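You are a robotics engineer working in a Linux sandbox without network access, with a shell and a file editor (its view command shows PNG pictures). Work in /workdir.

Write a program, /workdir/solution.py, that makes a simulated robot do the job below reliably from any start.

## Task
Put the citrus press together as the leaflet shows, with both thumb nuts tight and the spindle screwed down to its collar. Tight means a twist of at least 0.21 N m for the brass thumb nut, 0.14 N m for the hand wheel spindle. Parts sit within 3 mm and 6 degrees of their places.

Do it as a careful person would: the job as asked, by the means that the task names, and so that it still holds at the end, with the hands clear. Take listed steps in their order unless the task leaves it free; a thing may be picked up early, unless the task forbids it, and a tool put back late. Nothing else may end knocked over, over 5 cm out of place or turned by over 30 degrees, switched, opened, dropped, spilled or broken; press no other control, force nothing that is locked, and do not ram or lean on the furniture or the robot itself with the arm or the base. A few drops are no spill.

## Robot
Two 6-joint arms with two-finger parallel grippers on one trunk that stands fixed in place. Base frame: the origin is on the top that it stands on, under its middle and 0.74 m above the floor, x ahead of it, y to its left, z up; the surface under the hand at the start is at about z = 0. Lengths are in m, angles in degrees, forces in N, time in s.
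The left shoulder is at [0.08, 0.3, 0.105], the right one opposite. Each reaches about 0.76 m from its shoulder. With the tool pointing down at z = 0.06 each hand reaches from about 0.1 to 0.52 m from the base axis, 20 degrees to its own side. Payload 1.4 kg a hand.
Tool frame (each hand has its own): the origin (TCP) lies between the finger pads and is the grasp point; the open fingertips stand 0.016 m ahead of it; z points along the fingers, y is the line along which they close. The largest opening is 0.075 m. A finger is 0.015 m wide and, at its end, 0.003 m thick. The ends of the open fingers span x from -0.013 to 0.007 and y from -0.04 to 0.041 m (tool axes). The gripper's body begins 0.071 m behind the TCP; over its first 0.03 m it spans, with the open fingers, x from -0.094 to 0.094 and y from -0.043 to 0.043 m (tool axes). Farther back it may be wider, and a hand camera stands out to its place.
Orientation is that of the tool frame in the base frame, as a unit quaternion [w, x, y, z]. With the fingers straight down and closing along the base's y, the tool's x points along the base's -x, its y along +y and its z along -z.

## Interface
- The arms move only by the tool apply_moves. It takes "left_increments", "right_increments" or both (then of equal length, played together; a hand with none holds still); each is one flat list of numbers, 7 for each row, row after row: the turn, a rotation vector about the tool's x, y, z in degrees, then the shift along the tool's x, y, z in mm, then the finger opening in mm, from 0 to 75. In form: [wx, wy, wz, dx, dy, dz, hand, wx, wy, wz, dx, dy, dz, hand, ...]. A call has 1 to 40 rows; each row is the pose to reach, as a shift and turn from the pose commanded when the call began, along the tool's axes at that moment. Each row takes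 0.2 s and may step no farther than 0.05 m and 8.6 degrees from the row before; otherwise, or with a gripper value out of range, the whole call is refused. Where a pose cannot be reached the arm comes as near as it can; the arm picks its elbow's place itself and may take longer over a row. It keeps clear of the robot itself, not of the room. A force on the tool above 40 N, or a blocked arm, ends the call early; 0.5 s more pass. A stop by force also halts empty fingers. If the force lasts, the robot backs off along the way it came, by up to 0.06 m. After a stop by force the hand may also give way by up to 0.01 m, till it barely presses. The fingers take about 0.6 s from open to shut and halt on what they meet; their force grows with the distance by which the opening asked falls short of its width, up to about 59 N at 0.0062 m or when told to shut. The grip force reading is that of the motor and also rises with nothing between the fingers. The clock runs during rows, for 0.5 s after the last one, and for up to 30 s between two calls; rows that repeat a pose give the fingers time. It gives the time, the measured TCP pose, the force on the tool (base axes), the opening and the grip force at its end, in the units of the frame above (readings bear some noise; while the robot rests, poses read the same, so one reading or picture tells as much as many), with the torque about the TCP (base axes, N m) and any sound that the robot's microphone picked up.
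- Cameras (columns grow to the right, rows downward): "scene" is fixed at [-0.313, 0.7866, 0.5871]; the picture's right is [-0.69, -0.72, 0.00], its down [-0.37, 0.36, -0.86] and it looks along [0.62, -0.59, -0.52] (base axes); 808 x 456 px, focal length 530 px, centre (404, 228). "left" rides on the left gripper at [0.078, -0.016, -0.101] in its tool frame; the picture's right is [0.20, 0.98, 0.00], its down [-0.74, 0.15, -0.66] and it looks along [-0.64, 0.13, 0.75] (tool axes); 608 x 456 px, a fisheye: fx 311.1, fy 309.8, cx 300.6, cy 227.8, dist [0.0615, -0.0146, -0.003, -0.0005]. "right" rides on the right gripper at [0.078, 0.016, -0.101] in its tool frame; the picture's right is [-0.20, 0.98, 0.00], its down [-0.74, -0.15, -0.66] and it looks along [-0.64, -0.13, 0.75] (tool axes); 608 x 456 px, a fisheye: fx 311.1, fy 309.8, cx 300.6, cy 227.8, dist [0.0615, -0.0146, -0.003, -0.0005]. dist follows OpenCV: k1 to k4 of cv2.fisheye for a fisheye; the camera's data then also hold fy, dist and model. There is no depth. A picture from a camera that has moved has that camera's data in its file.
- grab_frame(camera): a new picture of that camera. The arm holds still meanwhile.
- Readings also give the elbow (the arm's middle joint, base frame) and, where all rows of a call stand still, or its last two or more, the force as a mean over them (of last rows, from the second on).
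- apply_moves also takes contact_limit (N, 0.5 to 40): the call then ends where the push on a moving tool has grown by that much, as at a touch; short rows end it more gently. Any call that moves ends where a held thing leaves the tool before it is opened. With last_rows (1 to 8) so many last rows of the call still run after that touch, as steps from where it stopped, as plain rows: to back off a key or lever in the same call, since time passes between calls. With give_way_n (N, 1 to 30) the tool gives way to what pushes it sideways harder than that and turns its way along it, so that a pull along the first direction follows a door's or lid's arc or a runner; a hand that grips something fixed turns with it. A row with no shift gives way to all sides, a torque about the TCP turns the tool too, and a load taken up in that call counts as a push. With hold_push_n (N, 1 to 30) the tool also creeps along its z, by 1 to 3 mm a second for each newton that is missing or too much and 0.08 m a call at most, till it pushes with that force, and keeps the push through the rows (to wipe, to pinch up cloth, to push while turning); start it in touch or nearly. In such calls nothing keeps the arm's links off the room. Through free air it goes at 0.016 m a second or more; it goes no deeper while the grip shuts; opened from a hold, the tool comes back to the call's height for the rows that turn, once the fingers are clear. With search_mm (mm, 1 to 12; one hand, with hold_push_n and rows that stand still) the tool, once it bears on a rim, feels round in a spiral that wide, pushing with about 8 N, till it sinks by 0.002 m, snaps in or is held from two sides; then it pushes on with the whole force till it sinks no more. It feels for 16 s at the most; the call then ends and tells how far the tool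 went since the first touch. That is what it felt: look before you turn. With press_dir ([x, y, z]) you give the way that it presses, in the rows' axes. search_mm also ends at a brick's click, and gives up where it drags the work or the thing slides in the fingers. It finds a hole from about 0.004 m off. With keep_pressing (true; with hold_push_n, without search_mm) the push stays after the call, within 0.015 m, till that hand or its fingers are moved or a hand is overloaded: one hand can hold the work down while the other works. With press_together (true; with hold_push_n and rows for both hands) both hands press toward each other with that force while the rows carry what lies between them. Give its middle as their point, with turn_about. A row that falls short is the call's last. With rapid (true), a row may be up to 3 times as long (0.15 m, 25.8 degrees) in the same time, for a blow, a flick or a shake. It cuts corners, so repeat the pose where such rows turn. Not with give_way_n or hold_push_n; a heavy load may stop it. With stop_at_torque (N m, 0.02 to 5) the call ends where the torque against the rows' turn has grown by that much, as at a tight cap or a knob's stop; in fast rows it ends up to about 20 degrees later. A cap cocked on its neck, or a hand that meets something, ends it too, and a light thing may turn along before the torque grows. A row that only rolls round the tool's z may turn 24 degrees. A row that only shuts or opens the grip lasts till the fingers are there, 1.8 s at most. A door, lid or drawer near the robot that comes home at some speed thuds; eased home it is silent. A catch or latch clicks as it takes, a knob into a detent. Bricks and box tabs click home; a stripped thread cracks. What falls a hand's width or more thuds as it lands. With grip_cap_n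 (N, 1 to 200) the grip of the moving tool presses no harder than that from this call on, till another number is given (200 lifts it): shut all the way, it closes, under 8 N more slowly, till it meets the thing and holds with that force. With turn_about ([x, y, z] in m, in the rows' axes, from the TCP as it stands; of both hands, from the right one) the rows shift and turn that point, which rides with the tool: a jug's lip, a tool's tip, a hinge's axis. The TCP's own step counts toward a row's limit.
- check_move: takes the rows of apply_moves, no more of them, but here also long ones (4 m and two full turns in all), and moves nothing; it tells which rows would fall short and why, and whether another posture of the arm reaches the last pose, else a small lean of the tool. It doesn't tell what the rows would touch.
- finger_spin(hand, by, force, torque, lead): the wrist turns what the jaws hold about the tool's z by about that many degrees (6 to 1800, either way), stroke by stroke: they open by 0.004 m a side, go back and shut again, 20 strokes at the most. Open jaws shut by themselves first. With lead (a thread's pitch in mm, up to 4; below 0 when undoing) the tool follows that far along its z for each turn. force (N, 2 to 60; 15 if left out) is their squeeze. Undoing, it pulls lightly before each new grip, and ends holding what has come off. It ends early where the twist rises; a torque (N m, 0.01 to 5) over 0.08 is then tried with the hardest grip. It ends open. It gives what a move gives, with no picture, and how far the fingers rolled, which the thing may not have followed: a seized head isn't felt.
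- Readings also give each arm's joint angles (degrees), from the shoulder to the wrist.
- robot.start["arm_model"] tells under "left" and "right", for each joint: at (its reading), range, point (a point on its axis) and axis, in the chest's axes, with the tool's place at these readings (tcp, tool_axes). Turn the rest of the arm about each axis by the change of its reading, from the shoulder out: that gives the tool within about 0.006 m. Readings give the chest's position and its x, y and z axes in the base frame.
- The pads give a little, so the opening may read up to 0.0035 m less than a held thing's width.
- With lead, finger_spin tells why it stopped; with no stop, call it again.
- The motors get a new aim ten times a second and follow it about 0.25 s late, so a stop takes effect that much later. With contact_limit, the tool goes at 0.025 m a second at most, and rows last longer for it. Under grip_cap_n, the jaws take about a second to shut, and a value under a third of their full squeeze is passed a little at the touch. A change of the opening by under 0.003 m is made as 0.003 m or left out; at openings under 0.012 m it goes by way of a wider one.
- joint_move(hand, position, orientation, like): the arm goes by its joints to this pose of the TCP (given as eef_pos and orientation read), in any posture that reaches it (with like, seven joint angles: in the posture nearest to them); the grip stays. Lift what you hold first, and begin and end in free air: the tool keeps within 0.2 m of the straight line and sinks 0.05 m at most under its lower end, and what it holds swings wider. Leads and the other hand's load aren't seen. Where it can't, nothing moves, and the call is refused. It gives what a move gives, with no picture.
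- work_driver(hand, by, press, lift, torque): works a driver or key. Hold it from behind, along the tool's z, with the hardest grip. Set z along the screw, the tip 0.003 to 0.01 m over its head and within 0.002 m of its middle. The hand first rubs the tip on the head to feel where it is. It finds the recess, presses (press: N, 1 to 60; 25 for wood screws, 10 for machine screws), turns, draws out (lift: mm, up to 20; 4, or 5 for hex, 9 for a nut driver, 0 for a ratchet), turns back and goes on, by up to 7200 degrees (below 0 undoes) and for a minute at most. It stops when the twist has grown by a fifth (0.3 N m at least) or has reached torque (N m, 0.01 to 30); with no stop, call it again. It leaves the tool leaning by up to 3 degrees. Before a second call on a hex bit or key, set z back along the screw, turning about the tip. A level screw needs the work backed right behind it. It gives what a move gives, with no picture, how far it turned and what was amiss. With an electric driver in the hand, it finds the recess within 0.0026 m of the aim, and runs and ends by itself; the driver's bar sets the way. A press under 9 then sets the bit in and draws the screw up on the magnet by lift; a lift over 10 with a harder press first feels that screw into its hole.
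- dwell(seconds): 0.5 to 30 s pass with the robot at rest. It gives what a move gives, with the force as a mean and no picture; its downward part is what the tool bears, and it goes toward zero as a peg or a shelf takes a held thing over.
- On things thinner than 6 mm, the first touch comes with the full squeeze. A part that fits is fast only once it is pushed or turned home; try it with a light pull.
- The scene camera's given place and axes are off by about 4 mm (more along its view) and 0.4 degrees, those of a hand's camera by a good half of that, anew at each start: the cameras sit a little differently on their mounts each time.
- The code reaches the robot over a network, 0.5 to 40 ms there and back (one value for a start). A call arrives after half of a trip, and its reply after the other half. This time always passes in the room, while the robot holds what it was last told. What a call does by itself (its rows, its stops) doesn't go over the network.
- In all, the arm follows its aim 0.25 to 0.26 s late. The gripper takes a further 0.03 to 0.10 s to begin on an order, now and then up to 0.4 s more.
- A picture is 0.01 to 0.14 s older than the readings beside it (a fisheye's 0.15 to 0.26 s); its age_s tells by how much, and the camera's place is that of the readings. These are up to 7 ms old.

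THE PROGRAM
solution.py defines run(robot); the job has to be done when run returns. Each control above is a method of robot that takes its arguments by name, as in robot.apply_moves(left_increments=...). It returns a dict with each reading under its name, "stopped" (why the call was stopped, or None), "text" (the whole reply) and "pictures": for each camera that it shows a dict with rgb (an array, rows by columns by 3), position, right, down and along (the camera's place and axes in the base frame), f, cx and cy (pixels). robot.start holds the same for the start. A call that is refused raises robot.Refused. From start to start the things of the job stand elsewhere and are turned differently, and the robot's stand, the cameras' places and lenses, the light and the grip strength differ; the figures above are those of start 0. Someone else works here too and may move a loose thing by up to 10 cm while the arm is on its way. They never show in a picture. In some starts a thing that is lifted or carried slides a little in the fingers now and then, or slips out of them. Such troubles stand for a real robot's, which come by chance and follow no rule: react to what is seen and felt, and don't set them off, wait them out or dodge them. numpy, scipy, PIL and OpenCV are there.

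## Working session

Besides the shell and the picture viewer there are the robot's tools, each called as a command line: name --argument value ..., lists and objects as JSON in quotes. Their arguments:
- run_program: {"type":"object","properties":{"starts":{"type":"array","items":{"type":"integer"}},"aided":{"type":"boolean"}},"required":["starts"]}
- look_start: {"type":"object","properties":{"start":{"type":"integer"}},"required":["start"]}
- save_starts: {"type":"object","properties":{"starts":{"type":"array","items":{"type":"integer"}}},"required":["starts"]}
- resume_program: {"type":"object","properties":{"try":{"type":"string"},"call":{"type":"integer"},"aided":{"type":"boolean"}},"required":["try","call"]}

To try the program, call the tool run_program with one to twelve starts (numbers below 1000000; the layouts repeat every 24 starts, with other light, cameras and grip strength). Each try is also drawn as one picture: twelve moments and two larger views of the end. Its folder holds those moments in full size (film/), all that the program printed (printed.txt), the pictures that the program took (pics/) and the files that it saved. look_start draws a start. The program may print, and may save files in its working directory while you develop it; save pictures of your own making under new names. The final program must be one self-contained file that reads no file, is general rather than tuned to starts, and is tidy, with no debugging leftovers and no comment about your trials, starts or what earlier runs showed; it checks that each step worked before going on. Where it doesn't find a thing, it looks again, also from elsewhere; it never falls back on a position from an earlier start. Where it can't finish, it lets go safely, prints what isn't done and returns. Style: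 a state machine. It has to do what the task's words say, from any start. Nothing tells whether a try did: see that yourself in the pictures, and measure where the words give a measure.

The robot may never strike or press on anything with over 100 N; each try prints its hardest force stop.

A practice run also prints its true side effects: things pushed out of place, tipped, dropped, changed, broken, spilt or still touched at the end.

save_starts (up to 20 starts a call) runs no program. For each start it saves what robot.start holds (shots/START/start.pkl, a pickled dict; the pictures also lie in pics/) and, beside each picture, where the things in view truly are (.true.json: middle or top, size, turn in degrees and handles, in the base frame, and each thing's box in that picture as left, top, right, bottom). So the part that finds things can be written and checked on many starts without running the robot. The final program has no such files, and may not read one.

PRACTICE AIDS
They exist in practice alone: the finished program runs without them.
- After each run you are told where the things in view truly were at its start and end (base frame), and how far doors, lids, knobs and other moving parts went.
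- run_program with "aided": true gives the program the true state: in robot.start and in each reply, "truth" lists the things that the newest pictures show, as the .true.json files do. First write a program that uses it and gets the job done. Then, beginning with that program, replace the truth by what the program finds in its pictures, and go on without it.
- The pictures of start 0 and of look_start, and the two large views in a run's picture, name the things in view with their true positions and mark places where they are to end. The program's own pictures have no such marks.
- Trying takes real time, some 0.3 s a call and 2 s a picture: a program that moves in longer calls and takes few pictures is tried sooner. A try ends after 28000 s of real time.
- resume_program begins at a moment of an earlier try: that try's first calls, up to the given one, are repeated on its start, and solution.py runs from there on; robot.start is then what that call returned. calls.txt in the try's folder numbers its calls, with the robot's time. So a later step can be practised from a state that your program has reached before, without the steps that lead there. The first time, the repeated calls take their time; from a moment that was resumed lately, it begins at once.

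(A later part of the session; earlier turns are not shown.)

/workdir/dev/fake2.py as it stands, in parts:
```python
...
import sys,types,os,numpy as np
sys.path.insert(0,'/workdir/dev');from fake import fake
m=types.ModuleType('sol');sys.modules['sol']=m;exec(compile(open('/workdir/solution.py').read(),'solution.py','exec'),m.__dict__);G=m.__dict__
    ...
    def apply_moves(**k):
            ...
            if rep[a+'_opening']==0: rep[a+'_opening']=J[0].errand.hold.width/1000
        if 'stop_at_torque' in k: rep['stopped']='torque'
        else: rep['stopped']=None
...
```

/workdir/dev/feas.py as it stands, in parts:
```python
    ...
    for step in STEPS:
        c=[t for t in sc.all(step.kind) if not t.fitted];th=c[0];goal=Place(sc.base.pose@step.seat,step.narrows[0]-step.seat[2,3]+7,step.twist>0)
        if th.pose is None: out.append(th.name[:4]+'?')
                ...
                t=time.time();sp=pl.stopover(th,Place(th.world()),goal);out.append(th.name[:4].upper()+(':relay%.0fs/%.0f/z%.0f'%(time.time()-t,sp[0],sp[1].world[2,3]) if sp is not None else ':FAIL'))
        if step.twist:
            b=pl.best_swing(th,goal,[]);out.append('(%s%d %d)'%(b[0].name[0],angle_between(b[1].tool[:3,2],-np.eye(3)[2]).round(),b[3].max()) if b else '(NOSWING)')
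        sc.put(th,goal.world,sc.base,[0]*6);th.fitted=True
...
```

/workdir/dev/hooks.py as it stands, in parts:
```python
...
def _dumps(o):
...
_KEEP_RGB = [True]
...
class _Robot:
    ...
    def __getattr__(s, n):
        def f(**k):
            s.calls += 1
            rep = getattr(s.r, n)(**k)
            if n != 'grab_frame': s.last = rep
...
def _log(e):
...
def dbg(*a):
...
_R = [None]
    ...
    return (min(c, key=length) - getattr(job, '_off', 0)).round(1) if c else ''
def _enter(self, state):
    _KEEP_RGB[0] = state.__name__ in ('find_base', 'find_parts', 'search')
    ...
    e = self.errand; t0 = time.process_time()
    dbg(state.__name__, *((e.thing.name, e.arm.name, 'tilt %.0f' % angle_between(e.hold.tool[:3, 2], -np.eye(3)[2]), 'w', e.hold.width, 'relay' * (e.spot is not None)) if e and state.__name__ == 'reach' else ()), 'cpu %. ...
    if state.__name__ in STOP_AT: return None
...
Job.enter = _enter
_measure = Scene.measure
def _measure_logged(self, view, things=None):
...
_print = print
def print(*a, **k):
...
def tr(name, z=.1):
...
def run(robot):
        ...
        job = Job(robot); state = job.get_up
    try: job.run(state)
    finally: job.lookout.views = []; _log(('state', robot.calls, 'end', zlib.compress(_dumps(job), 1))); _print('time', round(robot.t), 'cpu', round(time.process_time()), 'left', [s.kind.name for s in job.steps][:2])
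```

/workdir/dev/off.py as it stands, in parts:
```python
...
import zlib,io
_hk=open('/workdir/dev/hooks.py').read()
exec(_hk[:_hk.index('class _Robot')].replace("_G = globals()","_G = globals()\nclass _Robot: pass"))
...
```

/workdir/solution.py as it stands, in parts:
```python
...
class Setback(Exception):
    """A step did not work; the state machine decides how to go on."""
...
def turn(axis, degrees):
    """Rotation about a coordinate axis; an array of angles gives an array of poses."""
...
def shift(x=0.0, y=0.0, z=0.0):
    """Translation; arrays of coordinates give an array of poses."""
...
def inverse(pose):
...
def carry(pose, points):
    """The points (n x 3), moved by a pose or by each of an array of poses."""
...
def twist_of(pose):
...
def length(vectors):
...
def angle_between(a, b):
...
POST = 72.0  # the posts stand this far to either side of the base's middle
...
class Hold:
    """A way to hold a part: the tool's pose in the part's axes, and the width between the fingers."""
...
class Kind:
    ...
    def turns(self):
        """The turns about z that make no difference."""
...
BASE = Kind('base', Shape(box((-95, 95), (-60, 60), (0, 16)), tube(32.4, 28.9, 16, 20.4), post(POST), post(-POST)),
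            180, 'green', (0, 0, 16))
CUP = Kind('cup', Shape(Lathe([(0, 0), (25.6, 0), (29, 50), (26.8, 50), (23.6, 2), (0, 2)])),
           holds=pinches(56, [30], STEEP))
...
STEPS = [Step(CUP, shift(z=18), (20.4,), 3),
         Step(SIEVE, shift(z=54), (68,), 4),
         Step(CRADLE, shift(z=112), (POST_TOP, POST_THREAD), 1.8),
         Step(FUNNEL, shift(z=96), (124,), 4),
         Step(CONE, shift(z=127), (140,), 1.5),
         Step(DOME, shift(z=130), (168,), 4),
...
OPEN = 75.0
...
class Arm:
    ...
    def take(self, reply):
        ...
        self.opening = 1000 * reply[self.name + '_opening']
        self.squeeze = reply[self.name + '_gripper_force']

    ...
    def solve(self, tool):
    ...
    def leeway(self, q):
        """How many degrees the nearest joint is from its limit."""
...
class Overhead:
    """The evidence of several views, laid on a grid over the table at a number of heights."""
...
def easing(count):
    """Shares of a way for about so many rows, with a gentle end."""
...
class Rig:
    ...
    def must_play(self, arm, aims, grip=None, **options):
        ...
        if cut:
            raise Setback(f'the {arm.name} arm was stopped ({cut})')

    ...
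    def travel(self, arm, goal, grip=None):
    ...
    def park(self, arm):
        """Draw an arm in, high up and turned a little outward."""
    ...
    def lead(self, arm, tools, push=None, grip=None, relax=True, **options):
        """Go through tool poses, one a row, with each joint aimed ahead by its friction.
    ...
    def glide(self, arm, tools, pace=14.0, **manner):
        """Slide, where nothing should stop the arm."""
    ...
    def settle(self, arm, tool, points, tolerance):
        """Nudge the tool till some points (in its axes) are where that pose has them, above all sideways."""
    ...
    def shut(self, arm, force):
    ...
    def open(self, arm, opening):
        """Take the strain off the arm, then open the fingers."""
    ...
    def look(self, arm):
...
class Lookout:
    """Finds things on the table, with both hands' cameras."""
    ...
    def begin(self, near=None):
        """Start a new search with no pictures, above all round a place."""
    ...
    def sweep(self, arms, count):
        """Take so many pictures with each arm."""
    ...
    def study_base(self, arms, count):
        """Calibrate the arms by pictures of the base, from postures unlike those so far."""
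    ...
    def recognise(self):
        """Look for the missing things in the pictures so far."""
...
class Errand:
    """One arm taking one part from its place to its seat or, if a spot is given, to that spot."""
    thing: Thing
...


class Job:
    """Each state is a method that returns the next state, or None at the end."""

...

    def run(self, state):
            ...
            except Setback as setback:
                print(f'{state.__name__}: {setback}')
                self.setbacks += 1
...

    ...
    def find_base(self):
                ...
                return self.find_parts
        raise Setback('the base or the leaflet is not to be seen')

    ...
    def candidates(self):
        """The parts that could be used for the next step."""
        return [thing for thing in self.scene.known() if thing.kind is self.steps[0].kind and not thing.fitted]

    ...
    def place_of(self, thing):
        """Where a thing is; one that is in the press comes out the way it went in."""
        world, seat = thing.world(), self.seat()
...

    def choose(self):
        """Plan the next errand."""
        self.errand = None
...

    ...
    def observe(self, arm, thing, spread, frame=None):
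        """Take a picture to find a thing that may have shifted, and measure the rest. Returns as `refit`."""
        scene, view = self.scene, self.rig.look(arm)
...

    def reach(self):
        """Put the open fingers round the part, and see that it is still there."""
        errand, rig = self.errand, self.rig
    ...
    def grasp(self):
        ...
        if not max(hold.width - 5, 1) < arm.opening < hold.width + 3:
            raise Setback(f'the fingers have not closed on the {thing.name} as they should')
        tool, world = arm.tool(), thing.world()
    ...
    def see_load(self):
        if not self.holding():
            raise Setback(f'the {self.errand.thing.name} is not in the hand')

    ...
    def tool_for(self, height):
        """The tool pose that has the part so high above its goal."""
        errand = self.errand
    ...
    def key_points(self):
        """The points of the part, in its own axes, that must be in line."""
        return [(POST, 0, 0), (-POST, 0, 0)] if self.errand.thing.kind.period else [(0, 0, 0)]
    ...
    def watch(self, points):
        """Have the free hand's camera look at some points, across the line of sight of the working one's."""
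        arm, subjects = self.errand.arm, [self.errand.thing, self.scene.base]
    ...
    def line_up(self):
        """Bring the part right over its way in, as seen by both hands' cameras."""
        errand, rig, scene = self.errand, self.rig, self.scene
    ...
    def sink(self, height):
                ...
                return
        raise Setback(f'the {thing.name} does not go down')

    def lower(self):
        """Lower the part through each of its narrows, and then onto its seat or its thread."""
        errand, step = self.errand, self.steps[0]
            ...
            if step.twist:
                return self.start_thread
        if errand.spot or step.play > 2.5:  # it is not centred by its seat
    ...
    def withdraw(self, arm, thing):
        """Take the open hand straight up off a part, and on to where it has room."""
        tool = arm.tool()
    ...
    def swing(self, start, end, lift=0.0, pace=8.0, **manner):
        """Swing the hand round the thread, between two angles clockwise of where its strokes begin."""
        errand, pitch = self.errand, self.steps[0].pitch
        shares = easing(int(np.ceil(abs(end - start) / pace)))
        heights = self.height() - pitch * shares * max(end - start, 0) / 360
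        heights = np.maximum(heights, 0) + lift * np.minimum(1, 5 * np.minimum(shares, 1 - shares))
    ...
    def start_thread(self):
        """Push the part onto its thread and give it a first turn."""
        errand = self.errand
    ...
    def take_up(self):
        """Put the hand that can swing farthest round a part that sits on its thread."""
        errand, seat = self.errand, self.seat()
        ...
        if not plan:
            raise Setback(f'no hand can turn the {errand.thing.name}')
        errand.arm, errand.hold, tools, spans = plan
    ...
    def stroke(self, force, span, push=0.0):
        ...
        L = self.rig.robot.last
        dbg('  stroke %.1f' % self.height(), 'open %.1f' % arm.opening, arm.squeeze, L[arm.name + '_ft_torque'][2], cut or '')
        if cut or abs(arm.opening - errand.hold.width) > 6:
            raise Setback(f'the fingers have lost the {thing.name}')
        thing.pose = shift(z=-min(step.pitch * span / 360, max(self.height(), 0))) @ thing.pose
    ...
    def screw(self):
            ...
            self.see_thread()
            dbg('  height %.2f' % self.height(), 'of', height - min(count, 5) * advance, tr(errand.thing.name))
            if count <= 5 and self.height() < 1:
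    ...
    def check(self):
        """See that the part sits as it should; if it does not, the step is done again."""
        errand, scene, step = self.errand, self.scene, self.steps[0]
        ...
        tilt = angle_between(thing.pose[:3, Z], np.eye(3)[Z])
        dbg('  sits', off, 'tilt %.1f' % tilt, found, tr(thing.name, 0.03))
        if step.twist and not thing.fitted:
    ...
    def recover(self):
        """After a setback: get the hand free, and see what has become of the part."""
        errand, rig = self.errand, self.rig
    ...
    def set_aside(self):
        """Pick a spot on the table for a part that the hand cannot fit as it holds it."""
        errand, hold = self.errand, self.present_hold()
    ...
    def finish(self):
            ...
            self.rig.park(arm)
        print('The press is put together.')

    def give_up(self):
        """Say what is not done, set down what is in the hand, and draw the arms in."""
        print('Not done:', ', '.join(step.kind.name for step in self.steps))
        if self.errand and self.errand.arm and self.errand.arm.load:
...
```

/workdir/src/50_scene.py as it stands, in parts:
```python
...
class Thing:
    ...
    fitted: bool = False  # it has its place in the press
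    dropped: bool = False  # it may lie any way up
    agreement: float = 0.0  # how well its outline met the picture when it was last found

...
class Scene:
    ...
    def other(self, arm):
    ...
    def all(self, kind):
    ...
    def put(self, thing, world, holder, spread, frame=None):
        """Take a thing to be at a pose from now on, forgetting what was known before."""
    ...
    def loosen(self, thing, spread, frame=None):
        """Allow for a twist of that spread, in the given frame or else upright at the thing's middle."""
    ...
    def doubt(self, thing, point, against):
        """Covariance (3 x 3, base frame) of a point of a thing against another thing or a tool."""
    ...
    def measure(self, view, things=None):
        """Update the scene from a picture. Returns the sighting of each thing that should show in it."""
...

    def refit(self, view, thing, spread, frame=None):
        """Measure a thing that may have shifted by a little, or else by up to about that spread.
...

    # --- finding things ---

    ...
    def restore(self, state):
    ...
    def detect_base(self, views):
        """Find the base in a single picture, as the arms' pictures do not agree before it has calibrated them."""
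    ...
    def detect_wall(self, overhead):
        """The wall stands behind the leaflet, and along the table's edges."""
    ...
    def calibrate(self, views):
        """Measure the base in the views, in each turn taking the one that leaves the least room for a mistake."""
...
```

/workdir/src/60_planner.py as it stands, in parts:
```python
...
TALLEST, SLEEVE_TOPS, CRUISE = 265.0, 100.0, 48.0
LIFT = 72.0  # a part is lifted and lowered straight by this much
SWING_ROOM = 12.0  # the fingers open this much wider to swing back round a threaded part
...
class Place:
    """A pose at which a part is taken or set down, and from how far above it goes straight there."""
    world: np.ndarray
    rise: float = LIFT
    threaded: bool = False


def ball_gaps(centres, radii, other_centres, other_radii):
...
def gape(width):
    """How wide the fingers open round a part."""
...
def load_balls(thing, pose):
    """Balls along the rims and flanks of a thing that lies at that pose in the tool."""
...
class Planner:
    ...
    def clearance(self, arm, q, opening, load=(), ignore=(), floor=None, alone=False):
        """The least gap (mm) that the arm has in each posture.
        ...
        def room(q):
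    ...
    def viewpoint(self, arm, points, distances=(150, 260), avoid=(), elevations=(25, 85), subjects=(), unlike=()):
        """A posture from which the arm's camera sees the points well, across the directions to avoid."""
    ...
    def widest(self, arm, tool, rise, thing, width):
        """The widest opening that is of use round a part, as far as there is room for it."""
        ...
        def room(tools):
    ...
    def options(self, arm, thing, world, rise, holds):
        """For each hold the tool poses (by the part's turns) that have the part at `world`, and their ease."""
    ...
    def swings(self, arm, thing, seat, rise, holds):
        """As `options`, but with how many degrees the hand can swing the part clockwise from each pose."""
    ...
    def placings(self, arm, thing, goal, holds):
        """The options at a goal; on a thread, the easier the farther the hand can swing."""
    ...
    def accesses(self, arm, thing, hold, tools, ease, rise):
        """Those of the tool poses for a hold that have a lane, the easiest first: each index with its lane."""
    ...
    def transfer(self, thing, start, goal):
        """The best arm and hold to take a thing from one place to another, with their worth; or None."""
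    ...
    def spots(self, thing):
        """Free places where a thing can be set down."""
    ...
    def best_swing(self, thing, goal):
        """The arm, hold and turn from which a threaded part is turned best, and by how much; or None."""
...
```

```bash
cd /workdir && cat > src/90_job.py <<'EOF'
# ---------------------------------------------------------------------------------------------
# The job
# ---------------------------------------------------------------------------------------------
GRIP_FORCE = 55
RUNNING_GRIP = 8  # N; with this grip the pads slip on a threaded part before it is tight
FELT_TWIST = 0.2  # N m; a smaller twist cannot be told from the joints' friction
ENTRY = 7.0  # a part is lined up this far above where it has to find its way in
SETBACKS = 8  # so many things may go wrong in one step


@dataclass(eq=False)
class Errand:
    """One arm taking one part from its place to its seat or, if a spot is given, to that spot."""
    thing: Thing
    arm: Arm = None
    hold: Hold = None
    start: Place = None
    spot: Place = None
    target: np.ndarray = None  # the tool pose that the hand is going to, or working at
    turned: np.ndarray = field(default_factory=shift)  # the part's turn about its own z there
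    span: float = 0.0  # how far the hand can swing it clockwise from there
    grasped: np.ndarray = None  # the part's pose in the tool before it was lifted
    width: float = 0.0  # the opening with which it is held
    clear: float = 0.0  # the height to which it has to be lifted straight to be free
    watched: bool = False  # the other hand's camera looks on
    attempts: int = 0


class Job:
    """Each state is a method that returns the next state, or None at the end."""

    def __init__(self, robot):
        self.scene = Scene(robot.start)
        self.planner = Planner(self.scene)
        self.rig = Rig(robot, self.scene, self.planner)
        self.lookout = Lookout(self.scene, self.planner, self.rig)
        self.steps, self.errand, self.failed, self.setbacks = list(STEPS), None, None, 0

    def run(self, state):
        while state and self.setbacks < 2 * SETBACKS:
            try:
                state = state()
            except Setback as setback:
                print(f'{state.__name__}: {setback}')
                self.failed, self.setbacks, state = state.__name__, self.setbacks + 1, self.recover
        print('Not done: ' + ', '.join(step.kind.name for step in self.steps) if self.steps else 'The press is put together.')

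    # --- getting to know the table ---

    def get_up(self):
        for arm in self.scene.arms:
            self.rig.rise(arm)
        return self.find_base

    def find_base(self):
        scene, lookout = self.scene, self.lookout
        for _ in range(4):
            known = len(lookout.views)
            lookout.sweep(scene.arms, 4)
            if scene.base.pose is not None:
                scene.calibrate(lookout.views[known:])
            elif not scene.detect_base(lookout.views):
                continue
            if scene.detect_wall(Overhead(scene, lookout.views)):
                self.planner.floor = SLEEVE_TOPS
                lookout.study_base(scene.arms[::-1], 3)
                return self.find_parts
        raise Setback('the base or the leaflet is not to be seen')

    def find_parts(self):
        scene, lookout = self.scene, self.lookout
        for _ in range(4):
            lookout.sweep(scene.arms, 3)
            lookout.recognise()
            if not lookout.missing():
                break
        return self.choose

    def search(self):
        """Look for the part that is needed next, from new places each time: on the table, and on its seat."""
        scene, lookout, kind = self.scene, self.lookout, self.steps[0].kind
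        self.planner.floor = SLEEVE_TOPS
        arms = sorted(scene.arms, key=lambda arm: length(arm.tool()[:3, 3] - lookout.near))
        for attempt in range(6):
            lookout.sweep([arms[attempt % 2]], 3)
            lookout.recognise()
            missing = [thing for thing in lookout.missing() if thing.kind is kind]
            if attempt and missing and missing[0].dropped and self.inspect(missing[0], self.seat().world):
                self.errand = Errand(missing[0])
                return self.check
            if not lookout.missing() or attempt and self.candidates():
                return self.choose
        raise Setback(f'the {kind.name} is not to be found')

    def candidates(self):
        """The parts that could be used for the next step."""
        return [thing for thing in self.scene.known() if thing.kind is self.steps[0].kind and not thing.fitted]

    def lose(self, things):
        """Forget where these things are, and look for them again."""
        print(f'Looking again for the {things[0].name}.')
        self.lookout.begin(things[0].world()[:3, 3])
        self.errand, self.setbacks = None, self.setbacks + 1
        for thing in things:
            thing.pose = thing.holder = None
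        return self.search

    def observe(self, arm, thing, *spreads, frame=None):
        """Take a picture to find a thing that may have shifted, and measure the rest. Returns as `refit`."""
        scene, view = self.scene, self.rig.look(arm)
        found = scene.refit(view, thing, spreads, frame)
        base = scene.measure(view, [other for other in scene.known() if other is not thing]).get(scene.base)
        if base and base.count > 80 and base.agreement < BASE.agreement:
            scene.refit(view, scene.base, [(0, 0, 4, 12, 12, 0), (0, 0, 12, 60, 60, 0)], least=0.42)
        return found

    # --- taking a part ---

    def seat(self):
        step, base = self.steps[0], self.scene.base
        return Place(base.world() @ step.seat, step.narrows[0] + ENTRY - step.seat[Z, 3], base, step.thread is not None)

    def goal(self):
        return self.errand.spot or self.seat()

    def place_of(self, thing):
        """Where a thing is; one that is in the press comes out the way it went in."""
        world, seat = thing.world(), self.seat()
        return Place(world, max(seat.rise - (world - seat.world)[Z, 3], 10) if thing.holder else LIFT, thing.holder)

    def choose(self):
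        """Plan the next errand."""
        self.errand, self.planner.floor = None, CRUISE
        if not self.steps or self.setbacks >= SETBACKS:
            return self.finish
        planner, seat, things = self.planner, self.seat(), self.candidates()
        things = [thing for thing in things if thing.holder] or things
        if not things:
            self.lookout.begin(seat.world[:3, 3])
            return self.search
        if seat.threaded and things[0].holder:
            self.errand = Errand(things[0])
            return self.take_up
        plans = [(planner.transfer(thing, self.place_of(thing), seat), thing, None) for thing in things]
        if max((plan[0] for plan, *_ in plans if plan), default=0) < 22:
            for thing in things:
                stopover = planner.stopover(thing, self.place_of(thing), seat)
                plan = stopover and planner.transfer(thing, self.place_of(thing), stopover[1])
                if plan:
                    plans.append(((stopover[0] - 4, *plan[1:]), thing, stopover[1]))
        plans = [plan for plan in plans if plan[0]]
        if plans:
            (_, arm, hold), thing, spot = max(plans, key=lambda plan: plan[0][0])
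            self.errand = Errand(thing, arm, hold, self.place_of(thing), spot)
            return self.reach
        planner.shunned = []
        if things[0].holder:
            raise Setback(f'no hand can take the {things[0].name} out again')
        return self.lose(things[:1] + [other for other in self.scene.known() if other.kind.holds and not other.holder
                                       and 0 < length((other.pose - things[0].pose)[:2, 3]) < 150])

    def approach(self, hold, tools, ease, rise):
        """Take the hand to above the easiest of the tool poses to which there is a way. Returns its index."""
        errand, rig = self.errand, self.rig
        arm, thing = errand.arm, errand.thing
        rig.park(self.scene.other(arm))
        for index, lane in self.planner.accesses(arm, thing, hold, tools, ease, rise):
            errand.target, errand.turned = tools[index], thing.kind.turns()[index]
            way = lane + [shift(z=rise) @ tools[index]]
            if rig.travel(arm, arm.solve(way[0]), None if arm.load else gape(hold.width)):
                rig.glide(arm, way[1:])
                return index
        raise Setback(f'the {arm.name} hand finds no way there for the {thing.name}')

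    def reach(self):
        """Put the open fingers round the part, and see that it is still there."""
        errand, rig, planner = self.errand, self.rig, self.planner
        arm, thing, hold, rise = errand.arm, errand.thing, errand.hold, errand.start.rise
        (tools,), (ease,) = planner.options(arm, thing, thing.world(), rise, [hold])
        self.approach(hold, tools, ease, rise)
        spread = [0, 0, 6 * (thing.kind.period > 0 or thing.world()[Z, Z] < 0.99), 8, 8, 0]
        if self.observe(arm, thing, spread) is False:
            return self.lose([thing])
        for _ in range(3):
            tool = thing.world() @ errand.turned @ hold.tool
            if planner.clearance(arm, arm.solve(tool), gape(hold.width), ignore=[thing])[0] < -1.5:
                raise Setback(f'there is no room for the hand at the {thing.name}')
            rig.settle(arm, shift(z=rise) @ tool, [(0, 0, 0)], 2.5)
            opening = planner.widest(arm, tool, rise, thing, hold.width)
            rig.glide(arm, [tool], 8, grip=opening if abs(opening - arm.grip) > 3 else None)
            found = self.observe(arm, thing, spread)
            target = thing.world() @ errand.turned @ hold.tool
            if found is not False and length((target - tool)[:3, 3]) < 3.5 and rig.settle(arm, target, [(0, 0, 10)], 1.2) < 3.5:
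                return self.grasp
            rig.glide(arm, [shift(z=rise) @ tool], 10)
            if self.observe(arm, thing, spread) is False:
                return self.lose([thing])
        raise Setback(f'the fingers do not get round the {thing.name}')

    def grasp(self):
        errand, rig, scene = self.errand, self.rig, self.scene
        arm, thing, hold = errand.arm, errand.thing, errand.hold
        rig.shut(arm, GRIP_FORCE)
        dbg('  gripped', thing.name, round(arm.opening, 1), 'of', hold.width)
        if not max(hold.width - 5, 1) < arm.opening < hold.width + 3:
            raise Setback(f'the fingers have not closed on the {thing.name} as they should')
        tool, world = arm.tool(), thing.world()
        aside = carry(inverse(tool) @ world @ errand.turned, [hold.tool[:3, 3]])[0, Y]
        scene.put(thing, tool @ shift(y=-aside) @ inverse(tool) @ world, arm, [1.5, 2, 1.5, 1, 0.4, 1], tool @ shift(z=9))
        arm.load, errand.grasped, errand.width = thing, thing.pose, arm.opening
        errand.start.world, errand.clear = world, world[Z, 3] + errand.start.rise
        rig.glide(arm, [shift(z=rise) @ tool for rise in (errand.start.rise / 3, errand.start.rise)], 8)
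        return self.deliver

    def holding(self):
        return self.errand.arm.opening > max(self.errand.width - 6, 1)

    def see_load(self):
        """See that the part is still in the hand, and measure it there, as it may have slid."""
        arm, thing = self.errand.arm, self.errand.thing
        if not self.holding():
            raise Setback(f'the {thing.name} is not in the hand')
        found = self.observe(arm, thing, (1.5, 9, 1.5, 4, 0.4, 4), (3, 25, 3, 8, 0.4, 8), frame=arm.tool() @ shift(z=9))
        dbg('  in hand', found, twist_of(thing.pose @ inverse(self.errand.grasped)).round(1))
        if found is False and not self.errand.spot:
            raise Setback(f'the {thing.name} does not show where it should in the hand')

    # --- setting it down ---

    def present_hold(self):
        """How the part is held; on the table, one that has sagged in the fingers comes to lie as it was taken."""
        errand = self.errand
        return Hold(inverse(errand.grasped if errand.spot else errand.thing.pose), errand.hold.width, 0)

    def tool_for(self, height):
        """The tool pose that has the part so high above its goal."""
        return shift(z=height) @ self.goal().world @ self.errand.turned @ self.present_hold().tool

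    def height(self):
        """How far the part is above its seat."""
        return (self.errand.thing.world() - self.seat().world)[Z, 3]

    def key_points(self):
        """The points of the part, in its own axes, that must be in line."""
        return [(POST, 0, 0), (-POST, 0, 0)] if self.errand.thing.kind.period else [(0, 0, 0)]

    def deliver(self):
        """Take the part to above its goal."""
        self.see_load()
        errand, goal, hold = self.errand, self.goal(), self.present_hold()
        errand.clear = 0
        (tools,), (ease,) = self.planner.placings(errand.arm, errand.thing, goal, [hold])
        index = self.approach(hold, tools, ease, goal.rise)
        errand.clear = goal.world[Z, 3] + goal.rise
        if goal.threaded:
            errand.span = self.planner.swings(errand.arm, errand.thing, goal.world, goal.rise, [hold])[1][0, index]
        return self.set_down if errand.spot else self.line_up

    def set_down(self):
        if not self.holding():
            raise Setback(f'the {self.errand.thing.name} is not in the hand')
        self.rig.glide(self.errand.arm, [self.tool_for(0)], 6, push=0)
        return self.release

    def watch(self, points):
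        """Have the free hand's camera look at some points, across the line of sight of the working one's."""
        errand, planner, seat = self.errand, self.planner, self.seat()
        arm, watcher = errand.arm, self.scene.other(errand.arm)
        above, swung = self.tool_for(seat.rise), seat.world @ turn(Z, -np.linspace(0, errand.span, 4)) @ inverse(seat.world)
        tools = [self.tool_for(0), self.tool_for(seat.rise / 2), shift(z=25) @ above, *(swung[1:] @ above)[:3 * seat.threaded]]
        arm.ahead = [q for q in arm.solve(np.array(tools)) if arm.leeway(q) > 0]
        sight, q = np.mean(points, 0) - (arm.tool() @ arm.mount)[:3, 3], None
        for distances in ((130, 230), (230, 400)):
            if q is None:
                q = planner.viewpoint(watcher, points, distances, [sight], (5, 55), [errand.thing, self.scene.base])
        arm.ahead = []
        return q is not None and self.rig.travel(watcher, q, OPEN)

    def line_up(self):
        """Bring the part right over its way in, as seen by both hands' cameras."""
        errand, rig, scene = self.errand, self.rig, self.scene
        arm, thing, rise, play = errand.arm, errand.thing, self.seat().rise, self.steps[0].play
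        if play < 2.5 and not errand.watched:
            errand.watched = self.watch(np.vstack([carry(thing.world(), self.key_points()) + [0, 0, z] for z in (-12, 0, 12)]))
        tolerance = max(0.7, 0.35 * play)
        for rounds in range(3):
            self.see_load()
            if errand.watched:
                self.observe(scene.other(arm), thing, (0.5, 3, 0.5, 2, 0.3, 2), frame=arm.tool() @ shift(z=9))
            points = carry(thing.pose, self.key_points())
            miss = length((carry(arm.tool(), points) - carry(self.tool_for(rise), points)) * [1, 1, 0.3]).max()
            dbg('  miss', round(miss, 2), 'sd', np.sqrt(np.diag(scene.doubt(thing, (0, 0, 0), scene.base))).round(2))
            rig.settle(arm, self.tool_for(rise), points, tolerance)
            if miss < tolerance + 0.8 + 0.5 * rounds:
                break
        return self.lower

    def sink(self, height, slack=2.0):
        """Lower the part to a height above its seat, jiggling it under a light push if it catches.

        Once it has been jiggled, it may stay above that height by the slack.
        """
        errand, rig = self.errand, self.rig
        arm, thing = errand.arm, errand.thing
        for radius in (0, 1.2, 2.2, 3.2):
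            if radius:
                share = np.linspace(0, 1, 21)[1:]
                around, size = 5 * np.pi * share, radius * np.minimum(1, 3 * np.minimum(share, 1 - share))
                centre = shift(*thing.world()[:3, 3])
                swing = turn(Z, 0.6 * size * np.sin(around * 0.6) * bool(thing.kind.period))
                sway = shift(size * np.cos(around), size * np.sin(around)) @ centre @ swing @ inverse(centre)
                rig.glide(arm, sway @ self.tool_for(self.height()), 3, push=2 + radius / 2)
            if not radius or self.height() > height + 2:
                rig.glide(arm, [self.tool_for(height)], 3 if self.height() - height < 30 else 8, push=min(radius, 1))
            dbg('  sink', height, 'radius', radius, '->', round(self.height(), 2), (thing.world() - self.goal().world)[:2, 3])
            if not self.holding():
                raise Setback(f'the {thing.name} is not in the hand')
            if self.height() < height + (max(slack, 2) if radius else 2):
                return
        raise Setback(f'the {thing.name} does not go down')

    def lower(self):
        """Lower the part through each of its narrows, and then onto its seat or its thread."""
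        errand, step = self.errand, self.steps[0]
        entered = np.array(step.narrows) - step.seat[Z, 3] - 5
        for height in entered[entered > 4]:
            self.sink(height)
        if step.thread:
            return self.start_thread
        if step.play > 2.5:  # it is not centred by its seat
            if self.height() > 12:
                self.rig.glide(errand.arm, [self.tool_for(5)], 6, push=0)
            self.see_load()
            self.rig.settle(errand.arm, self.tool_for(min(self.height(), 6)), carry(errand.thing.pose, [(0, 0, 0)]), 1)
        self.sink(0, min(entered[-1], 10))
        return self.release

    def release(self):
        errand, rig, scene = self.errand, self.rig, self.scene
        arm, thing, goal = errand.arm, errand.thing, self.goal()
        world = shift(z=self.height() * goal.threaded) @ goal.world @ errand.turned
        rig.open(arm, gape(errand.hold.width))
        arm.load = None
        if goal.holder:
            scene.put(thing, world, goal.holder, [0.7, 0.7, 0.2 * bool(thing.kind.period), 0.7, 0.7, 0.7])
            scene.loosen(scene.base, [0, 0, 0.05, 0.15, 0.15, 0])
        else:
            scene.put(thing, world, None, [0.02, 0.02, 2, 2, 2, 0.5])
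        self.withdraw(arm, thing)
        return self.choose if errand.spot else self.check

    def withdraw(self, arm, thing):
        """Take the open hand straight up off a part, and on to where it has room."""
        tool, planner = arm.tool(), self.planner
        top = carry(thing.world(), [thing.kind.shape.middle])[0, Z] + thing.kind.shape.middle[Z]
        lifted = shift(z=np.arange(6, max(top + 28 - tool[Z, 3], 19), 6)) @ tool
        for _ in range(2):
            gaps = planner.clearance(arm, arm.solve(lifted), arm.opening, ignore=[thing])
            for pose in lifted[np.minimum.accumulate(gaps) > np.clip(gaps[0] - 2, -10, 0)][::-1]:
                lane = planner.lane(arm, pose, arm.opening, alone=False)
                if lane is not None:
                    self.rig.glide(arm, [pose] + lane, 12)
                    return
            self.rig.park(self.scene.other(arm))
        self.rig.glide(arm, [tool @ shift(z=-40)], 10)

    # --- threads ---

    def swing(self, start, end, lift=0.0, pace=8.0, **manner):
        """Swing the hand round the thread, between two angles clockwise of where its strokes begin.

        Returns whether the twist ended the swing.
        """
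        errand, pitch = self.errand, self.steps[0].thread.pitch
        arm, shares = errand.arm, easing(int(abs(end - start) / pace + 0.99) or 1)
        heights = self.height() - pitch * shares * max(end - start, 0) / 360
        heights = np.maximum(heights, 0) + lift * np.minimum(1, 5 * np.minimum(shares, 1 - shares))
        poses = shift(z=heights) @ self.seat().world @ errand.turned @ turn(Z, -start - shares * (end - start))
        cut = self.rig.lead(arm, poses @ (self.present_hold() if arm.load else errand.hold).tool, **manner) or ''
        if cut and 'the torque grew' not in cut and 'left the tool' not in cut:
            raise Setback(f'the {arm.name} arm was stopped ({cut})')
        return 'the torque grew' in cut

    def swung(self):
        """How far clockwise of the strokes' beginning the hand is."""
        errand = self.errand
        return -twist_of(errand.arm.tool() @ inverse(self.seat().world @ errand.turned @ errand.hold.tool))[Z]

    def swing_back(self):
        for _ in range(3):
            self.swing(self.swung(), 0, lift=3, grip=gape(self.errand.hold.width + SWING_ROOM))
            if self.swung() < 6:
                break

    def start_thread(self):
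        """Push the part onto its thread and give it a first turn."""
        errand = self.errand
        for _ in range(4):
            height = self.height()
            self.rig.glide(errand.arm, [self.tool_for(height - 1)], 3, push=3)
            dbg('  push', round(self.height(), 2))
            if self.height() > height - 1.5:
                break
        self.swing(0, errand.span, pace=5, push=3)
        dbg('  started', errand.span, round(self.height(), 2))
        return self.release

    def take_up(self):
        """Put the hand that can swing farthest round a part that sits on its thread."""
        errand, seat = self.errand, self.seat()
        plan = self.planner.best_swing(errand.thing, seat)
        if not plan:
            self.planner.shunned = []
            raise Setback(f'no hand can turn the {errand.thing.name}')
        errand.arm, errand.hold, tools, spans = plan
        index = self.approach(errand.hold, tools, spans - spans.max() + 20, min(self.height() + 20, seat.rise))
        errand.span = spans[index]
        dbg('  swing', errand.arm.name, 'tilt %.0f' % angle_between(errand.hold.tool[:3, 2], -np.eye(3)[2]), errand.span)
        self.see_thread()
        tool = shift(z=self.height()) @ self.seat().world @ errand.turned @ errand.hold.tool
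        self.rig.glide(errand.arm, [tool], 6, grip=gape(errand.hold.width + SWING_ROOM))
        return self.screw

    def see_thread(self):
        """Measure how far down its thread the part is."""
        thing = self.errand.thing
        self.scene.put(thing, shift(z=self.height()) @ self.seat().world, self.scene.base, [0.3, 0.3, 0, 0.3, 0.3, 0.2])
        if self.observe(self.errand.arm, thing, (1, 1, 0, 0, 0, 6)) is False:
            raise Setback(f'the {thing.name} does not show on its thread')

    def screw(self):
        """Run the part down stroke by stroke, and see that it sinks."""
        errand, pitch = self.errand, self.steps[0].thread.pitch
        arm, thing, advance = errand.arm, errand.thing, pitch * errand.span / 360
        pushes, stalls = 0 if errand.attempts else 2, 0
        while stalls < 4:
            height = self.height()
            needed = max(int((height + 0.3) / advance) + 1, 3 if errand.attempts or stalls else 1)
            for stroke in range(min(needed, 5)):
                push = 1.5 * (1 + stalls) * (stroke < pushes)
                self.swing(0, errand.span, push=push, grip=0, grip_cap_n=RUNNING_GRIP + 3 * push)
                dbg('  stroke %.1f' % self.height(), 'open %.1f' % arm.opening, 'swung %.0f' % self.swung(), 'Tz %.2f' % self.twist())
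                if arm.opening < errand.hold.width - 6:
                    raise Setback(f'the fingers have lost the {thing.name}')
                thing.pose = shift(z=-np.clip(pitch * self.swung() / 360, 0, max(self.height(), 0))) @ thing.pose
                self.swing_back()
            self.see_thread()
            dbg('  height %.2f' % self.height(), 'of %.2f' % (height - min(needed, 5) * advance), tr(thing.name))
            stalled = height - self.height() < 0.4 * min(needed, 5) * advance
            if self.height() < 2.5 and (needed <= 5 or stalled):
                return self.tighten
            pushes, stalls = (5, stalls + 1) if stalled else (0, 0)
        raise Setback(f'the {thing.name} does not go down its thread')

    def twist(self):
        """The torque (N m) about the thread that the hand reads."""
        arm = self.errand.arm
        return (arm.torque + np.cross((arm.tool() - self.seat().world)[:3, 3] / 1000, arm.force))[Z]

    def tighten(self):
        """Turn the part slowly with a firm grip, till its twist is felt in two strokes running."""
        errand, thread = self.errand, self.steps[0].thread
        span, manner, firm = min(errand.span, 45), dict(pace=2, push=0, relax=False), []
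        self.swing(0, span, **manner)
        friction = self.twist()
        self.swing_back()
        while len(firm) < 2 or firm[-1] != firm[-2] and len(firm) < 6:
            self.rig.shut(errand.arm, thread.grip)
            if errand.arm.opening < errand.hold.width - 6:
                raise Setback(f'the fingers have lost the {errand.thing.name}')
            stopped = self.swing(0, span, stop_at_torque=4 * thread.twist, **manner)
            firm.append(stopped or self.twist() - friction > max(thread.twist, FELT_TWIST))
            dbg('  tighten', stopped, 'swung %.0f' % self.swung(), 'Tz %.2f - %.2f' % (self.twist(), friction), 'grip', self.rig.robot.last[errand.arm.name + '_gripper_force'])
            self.swing_back()
            dbg('   ', tr(errand.thing.name) if self.rig.look(errand.arm) else '')
        errand.attempts += 1
        # A part that has stayed down through several rounds of strokes is as tight as the firm grip makes it.
        if not all(firm[-2:]) and errand.attempts < 4:
            return self.screw
        errand.thing.tight = True
        self.withdraw(errand.arm, errand.thing)
        return self.check

    # --- checking and putting right ---

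    def inspect(self, thing, world):
        """Look from two sides for a part at about that pose in the press. Returns whether it is there."""
        scene, before, sights = self.scene, (thing.pose, thing.holder), []
        scene.put(thing, world, scene.base, np.full(6, 0.2))
        points = carry(world, load_balls(thing, shift())[::3, :3])
        for arm in sorted(scene.arms, key=lambda arm: length((arm.tool() - world)[:3, 3])) * 2:
            q = self.planner.viewpoint(arm, points, (140, 280), sights, (8, 45), [thing])
            if q is not None and self.rig.travel(arm, q, OPEN):
                if self.observe(arm, thing, self.seat_spread(0.2 if sights else 1)):
                    sights.append(world[:3, 3] - (arm.tool() @ arm.mount)[:3, 3])
            if len(sights) == 2:
                break
        if not sights:
            thing.pose, thing.holder = before
        return bool(sights)

    def seat_spread(self, share=1.0):
        """How far off its seat a part may have come to rest."""
        step = self.steps[0]
        return share * np.array([2, 4, 1, 2, 2, 8] if step.kind.period else [2, 2, 0, 4, 4, 12 if step.thread else 6])

    def sits(self):
        """Whether the part is on its seat or, if it is yet to be tightened, on its thread."""
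        thing, step = self.errand.thing, self.steps[0]
        points = carry(inverse(step.seat) @ thing.pose, self.key_points())
        rise, aside = points[:, Z].max(), length(points.mean(0)[:2])
        dbg('  sits rise %.1f aside %.1f' % (rise, aside), 'tilt %.1f' % angle_between(thing.pose[:3, Z], np.eye(3)[Z]), tr(thing.name, 0.03))
        highest = 2.5 if not step.thread else 3 if thing.tight else step.narrows[0] - step.seat[Z, 3]
        return -6 < rise < highest and aside < (2.7 if step.kind is CUP else 5.5)

    def check(self):
        """See that the part sits as it should; if it does not, the step is done again."""
        errand, scene, step = self.errand, self.scene, self.steps[0]
        thing, world = errand.thing, errand.thing.world()
        arms = scene.arms if errand.watched else [errand.arm] if errand.arm else []
        found = False
        for arm in sorted(arms, key=lambda arm: arm is errand.arm):
            found = self.observe(arm, thing, self.seat_spread(0.2 if found else 1)) or found
        if arms and not (found and self.sits()) and not self.inspect(thing, world):
            thing.dropped, thing.tight = True, False
            return self.lose([thing])
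        if not self.sits():
            thing.tight = False
            raise Setback(f'the {thing.name} does not sit as it should')
        if thing.tight or not step.thread:
            thing.fitted, self.planner.shunned, self.setbacks = True, [], 0
            self.steps.pop(0)
        return self.choose

    def recover(self):
        """After a setback: get the hand free, and see what has become of the part."""
        errand, rig = self.errand, self.rig
        if not self.scene.wall_found:
            return self.find_base if self.setbacks < SETBACKS else None
        if not errand or not errand.arm:
            return self.choose
        arm, thing = errand.arm, errand.thing
        errand.watched = False
        rig.park(self.scene.other(arm))
        if arm.load and self.holding():
            return self.retreat
        if self.failed != 'check':
            self.shun()
        dropped, arm.load, self.errand = arm.load, None, None
        if dropped:
            self.scene.put(thing, thing.world(), None, np.zeros(6))
        rig.open(arm, max(arm.opening, gape(errand.hold.width)))
        if self.failed != 'check' and length((arm.tool() - thing.world())[:3, 3]) < thing.kind.shape.size + 60:
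            self.withdraw(arm, thing)
        thing.dropped |= bool(dropped)
        return self.lose([thing]) if dropped else self.choose

    def shun(self):
        if self.errand.target is not None:
            self.planner.shunned.append((self.errand.arm, self.errand.target))

    def retreat(self):
        """With the part still in the hand: let it go where it is safe, or else lift it clear for a new attempt."""
        errand = self.errand
        arm, lift = errand.arm, errand.clear - errand.thing.world()[Z, 3]
        errand.attempts += 1
        if errand.attempts > 1 or self.failed == 'grasp':
            self.shun()
        if self.failed == 'grasp':
            errand.spot, errand.turned = errand.start, shift()
            return self.set_down
        if self.failed in ('start_thread', 'release') or self.failed == 'retreat' and lift > ENTRY + 3:
            return self.release
        if lift > 0 and self.failed != 'retreat':
            self.rig.glide(arm, [shift(z=lift) @ arm.tool()], 8)
        return self.deliver if errand.attempts < 3 and self.setbacks < SETBACKS and not errand.spot else self.set_aside

    def set_aside(self):
        """Pick a spot on the table for a part that the hand cannot fit as it holds it."""
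        errand = self.errand
        hold = Hold(inverse(errand.grasped), errand.hold.width, 0)
        for spot in [*self.planner.spots(errand.thing), errand.start]:
            (tools,), (ease,) = self.planner.placings(errand.arm, errand.thing, spot, [hold])
            if spot is errand.start or any(self.planner.accesses(errand.arm, errand.thing, hold, tools, ease - 20, spot.rise)):
                errand.spot = spot
                return self.deliver

    def finish(self):
        for arm in self.scene.arms:
            self.rig.park(arm)


def run(robot):
    job = Job(robot)
    job.run(job.get_up)
EOF
cat > /tmp/e2.py <<'EOF'
import sys;sys.path.insert(0,'/workdir/dev');from ed import Ed
with Ed('src/60_planner.py') as e:
    e.r("""    rise: float = LIFT
    threaded: bool = False
""","""    rise: float = LIFT
    holder: Thing = None  # the base, if the place is in the press
    threaded: bool = False
""")
with Ed('src/50_scene.py') as e:
    e.r("""    dropped: bool = False  # it may lie any way up
""","""    tight: bool = False  # it has been tightened on its thread
    dropped: bool = False  # it may lie any way up
""")
    e.span('    def refit(self','    # --- finding things','''    def refit(self, view, thing, spreads, frame=None, least=0.0):
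        """Measure a thing that may have shifted by a little, or else by up to about one of the growing spreads.

        Returns whether it was found, or None if too little of it shows.
        """
        before, fits, least = self.state(), [], max(least, thing.kind.agreement)
        first, *wider = np.asarray(spreads, float)
        for spread, penalty in [(0.1 * first, 0.006), (0.4 * first, 0.024), (first, 0.06)] + [(each, 0.1) for each in wider]:
            self.loosen(thing, spread, frame)
            sighting = self.measure(view, [thing]).get(thing)
            if sighting:
                fits.append((sighting.agreement - penalty, self.state()))
            self.restore(before)
            if not sighting or sighting.agreement > max(0.45, thing.agreement - 0.05):
                break
        if not fits:
            return None
        agreement, state = max(fits, key=lambda fit: fit[0])
        if agreement < least:
            return False
        self.restore(state)
        thing.agreement = agreement
        return True

''')
with Ed('dev/hooks.py') as e:
    e.span('def _enter(self','_measure = Scene.measure','''class _Stop(Exception): pass
def _wrap(name):
    method = getattr(Job, name)
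    def state(self):
        _KEEP_RGB[0] = name in ('find_base', 'find_parts', 'search')
        views = self.lookout.views
        if not _KEEP_RGB[0]: self.lookout.views = []
        _log(('state', _R[0].calls, name, zlib.compress(_dumps(self), 1)))
        self.lookout.views = views
        e = self.errand
        dbg(name, *((e.thing.name, e.arm.name, 'tilt %.0f' % angle_between(e.hold.tool[:3, 2], -np.eye(3)[2]), 'w', e.hold.width, 'relay' * (e.spot is not None)) if e and name == 'reach' else ()), 'cpu %.0f' % time.process_time())
        if name in STOP_AT or name == 'choose' and len(self.steps) <= LEFT[0]: raise _Stop(name)
        return method(self)
    state.__name__ = name
    setattr(Job, name, state)
STOP_AT, LEFT, CAP = [], [-1], [2300]
for _n in 'get_up find_base find_parts search choose reach grasp deliver set_down line_up lower release start_thread take_up screw tighten check recover retreat set_aside finish free_up'.split():
    if hasattr(Job, _n): _wrap(_n)
''')
    e.r("            s.calls += 1\n","            if s.t > CAP[0]: raise _Stop('time')\n            s.calls += 1\n")
    e.r("    try: job.run(state)\n","    try: job.run(state)\n    except _Stop as stop: _print('DEV STOP', stop)\n")
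with Ed('dev/fake2.py') as e:
    e.r("rep['stopped']='torque'","rep['stopped']='the torque grew'")
with Ed('dev/feas.py') as e:
    e.r("+7,step.twist>0)","+7,sc.base,step.thread is not None)");e.r("if step.twist:","if step.thread:");e.r("goal,[])","goal)")
EOF
python3 /tmp/e2.py && cat > build.sh <<'EOF'
#!/bin/bash
# ./build.sh            -> final solution.py
# ./build.sh dev [test] -> solution.py with logging hooks (and a test file)
cd /workdir
if [ "$1" = dev ]; then cat src/*.py dev/hooks.py $2 > solution.py; else cat src/*.py | grep -v '^ *dbg(' > solution.py; fi
python3 -m py_compile solution.py && wc -l solution.py
EOF
./build.sh dev && time python3 dev/fake2.py 0 2>&1 | tail -20
```

```text
2436 solution.py
The press is put together.
time 1227 cpu 10 left []
real	0m9.401s
user	0m10.208s
sys	0m0.231s
```

```bash
cd /workdir && (for s in 1 3 5 7 9 11 13 15 17 19 21 23; do echo "== $s $(timeout 200 python3 dev/fake2.py $s 2>&1 | tail -n 5 | tr '\n' '|' | cut -c1-330)"; done > /tmp/f1.txt &) ; for s in 2 4 6 8 10 12 14 16 18 20 22; do echo "== $s $(timeout 200 python3 dev/fake2.py $s 2>&1 | tail -n 5 | tr '\n' '|' | cut -c1-330)"; done; sleep 20; cat /tmp/f1.txt
```

```text
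== 2 The press is put together.|time 1249 cpu 13 left []|
== 4 The press is put together.|time 1329 cpu 26 left []|
== 6                       ~~~~~~~~~~~~~~~~~~~~~~~~^^^^^^^^^^^^^^^^^^^^^^^^^^^^^|  File "solution.py", line 1316, in sight_lines|    camera = view.camera()|             ^^^^^^^^^^^|AttributeError: 'NoneType' object has no attribute 'camera'|
== 8                       ~~~~~~~~~~~~~~~~~~~~~~~~^^^^^^^^^^^^^^^^^^^^^^^^^^^^^|  File "solution.py", line 1316, in sight_lines|    camera = view.camera()|             ^^^^^^^^^^^|AttributeError: 'NoneType' object has no attribute 'camera'|
== 10 The press is put together.|time 1212 cpu 13 left []|
== 12 The press is put together.|time 1251 cpu 15 left []|
== 14                       ~~~~~~~~~~~~~~~~~~~~~~~~^^^^^^^^^^^^^^^^^^^^^^^^^^^^^|  File "solution.py", line 1316, in sight_lines|    camera = view.camera()|             ^^^^^^^^^^^|AttributeError: 'NoneType' object has no attribute 'camera'|
== 16 The press is put together.|time 1219 cpu 13 left []|
== 18 The press is put together.|time 1231 cpu 10 left []|
== 20 The press is put together.|time 1329 cpu 15 left []|
== 22 The press is put together.|time 1228 cpu 11 left []|
== 1 The press is put together.|time 1298 cpu 10 left []|
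== 3                       ~~~~~~~~~~~~~~~~~~~~~~~~^^^^^^^^^^^^^^^^^^^^^^^^^^^^^|  File "solution.py", line 1316, in sight_lines|    camera = view.camera()|             ^^^^^^^^^^^|AttributeError: 'NoneType' object has no attribute 'camera'|
== 5 The press is put together.|time 1289 cpu 55 left []|
== 7 The press is put together.|time 1218 cpu 15 left []|
== 9 The press is put together.|time 1244 cpu 43 left []|
== 11                       ~~~~~~~~~~~~~~~~~~~~~~~~^^^^^^^^^^^^^^^^^^^^^^^^^^^^^|  File "solution.py", line 1316, in sight_lines|    camera = view.camera()|             ^^^^^^^^^^^|AttributeError: 'NoneType' object has no attribute 'camera'|
```

```bash
cd /workdir && sleep 45; cat /tmp/f1.txt | tail -n 6 | cut -c1-120; ./build.sh dev && cp -r src src_v6
```

```text
== 13 The press is put together.|time 1228 cpu 11 left []|
== 15                       ~~~~~~~~~~~~~~~~~~~~~~~~^^^^^^^^^^^^^^^^^^^^^^^^^^^^^|  File "solution.py", line 1316, in si
== 17                       ~~~~~~~~~~~~~~~~~~~~~~~~^^^^^^^^^^^^^^^^^^^^^^^^^^^^^|  File "solution.py", line 1316, in si
== 19                       ~~~~~~~~~~~~~~~~~~~~~~~~^^^^^^^^^^^^^^^^^^^^^^^^^^^^^|  File "solution.py", line 1316, in si
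== 21 The press is put together.|time 1206 cpu 12 left []|
== 23                       ~~~~~~~~~~~~~~~~~~~~~~~~^^^^^^^^^^^^^^^^^^^^^^^^^^^^^|  File "solution.py", line 1316, in si
2436 solution.py
```

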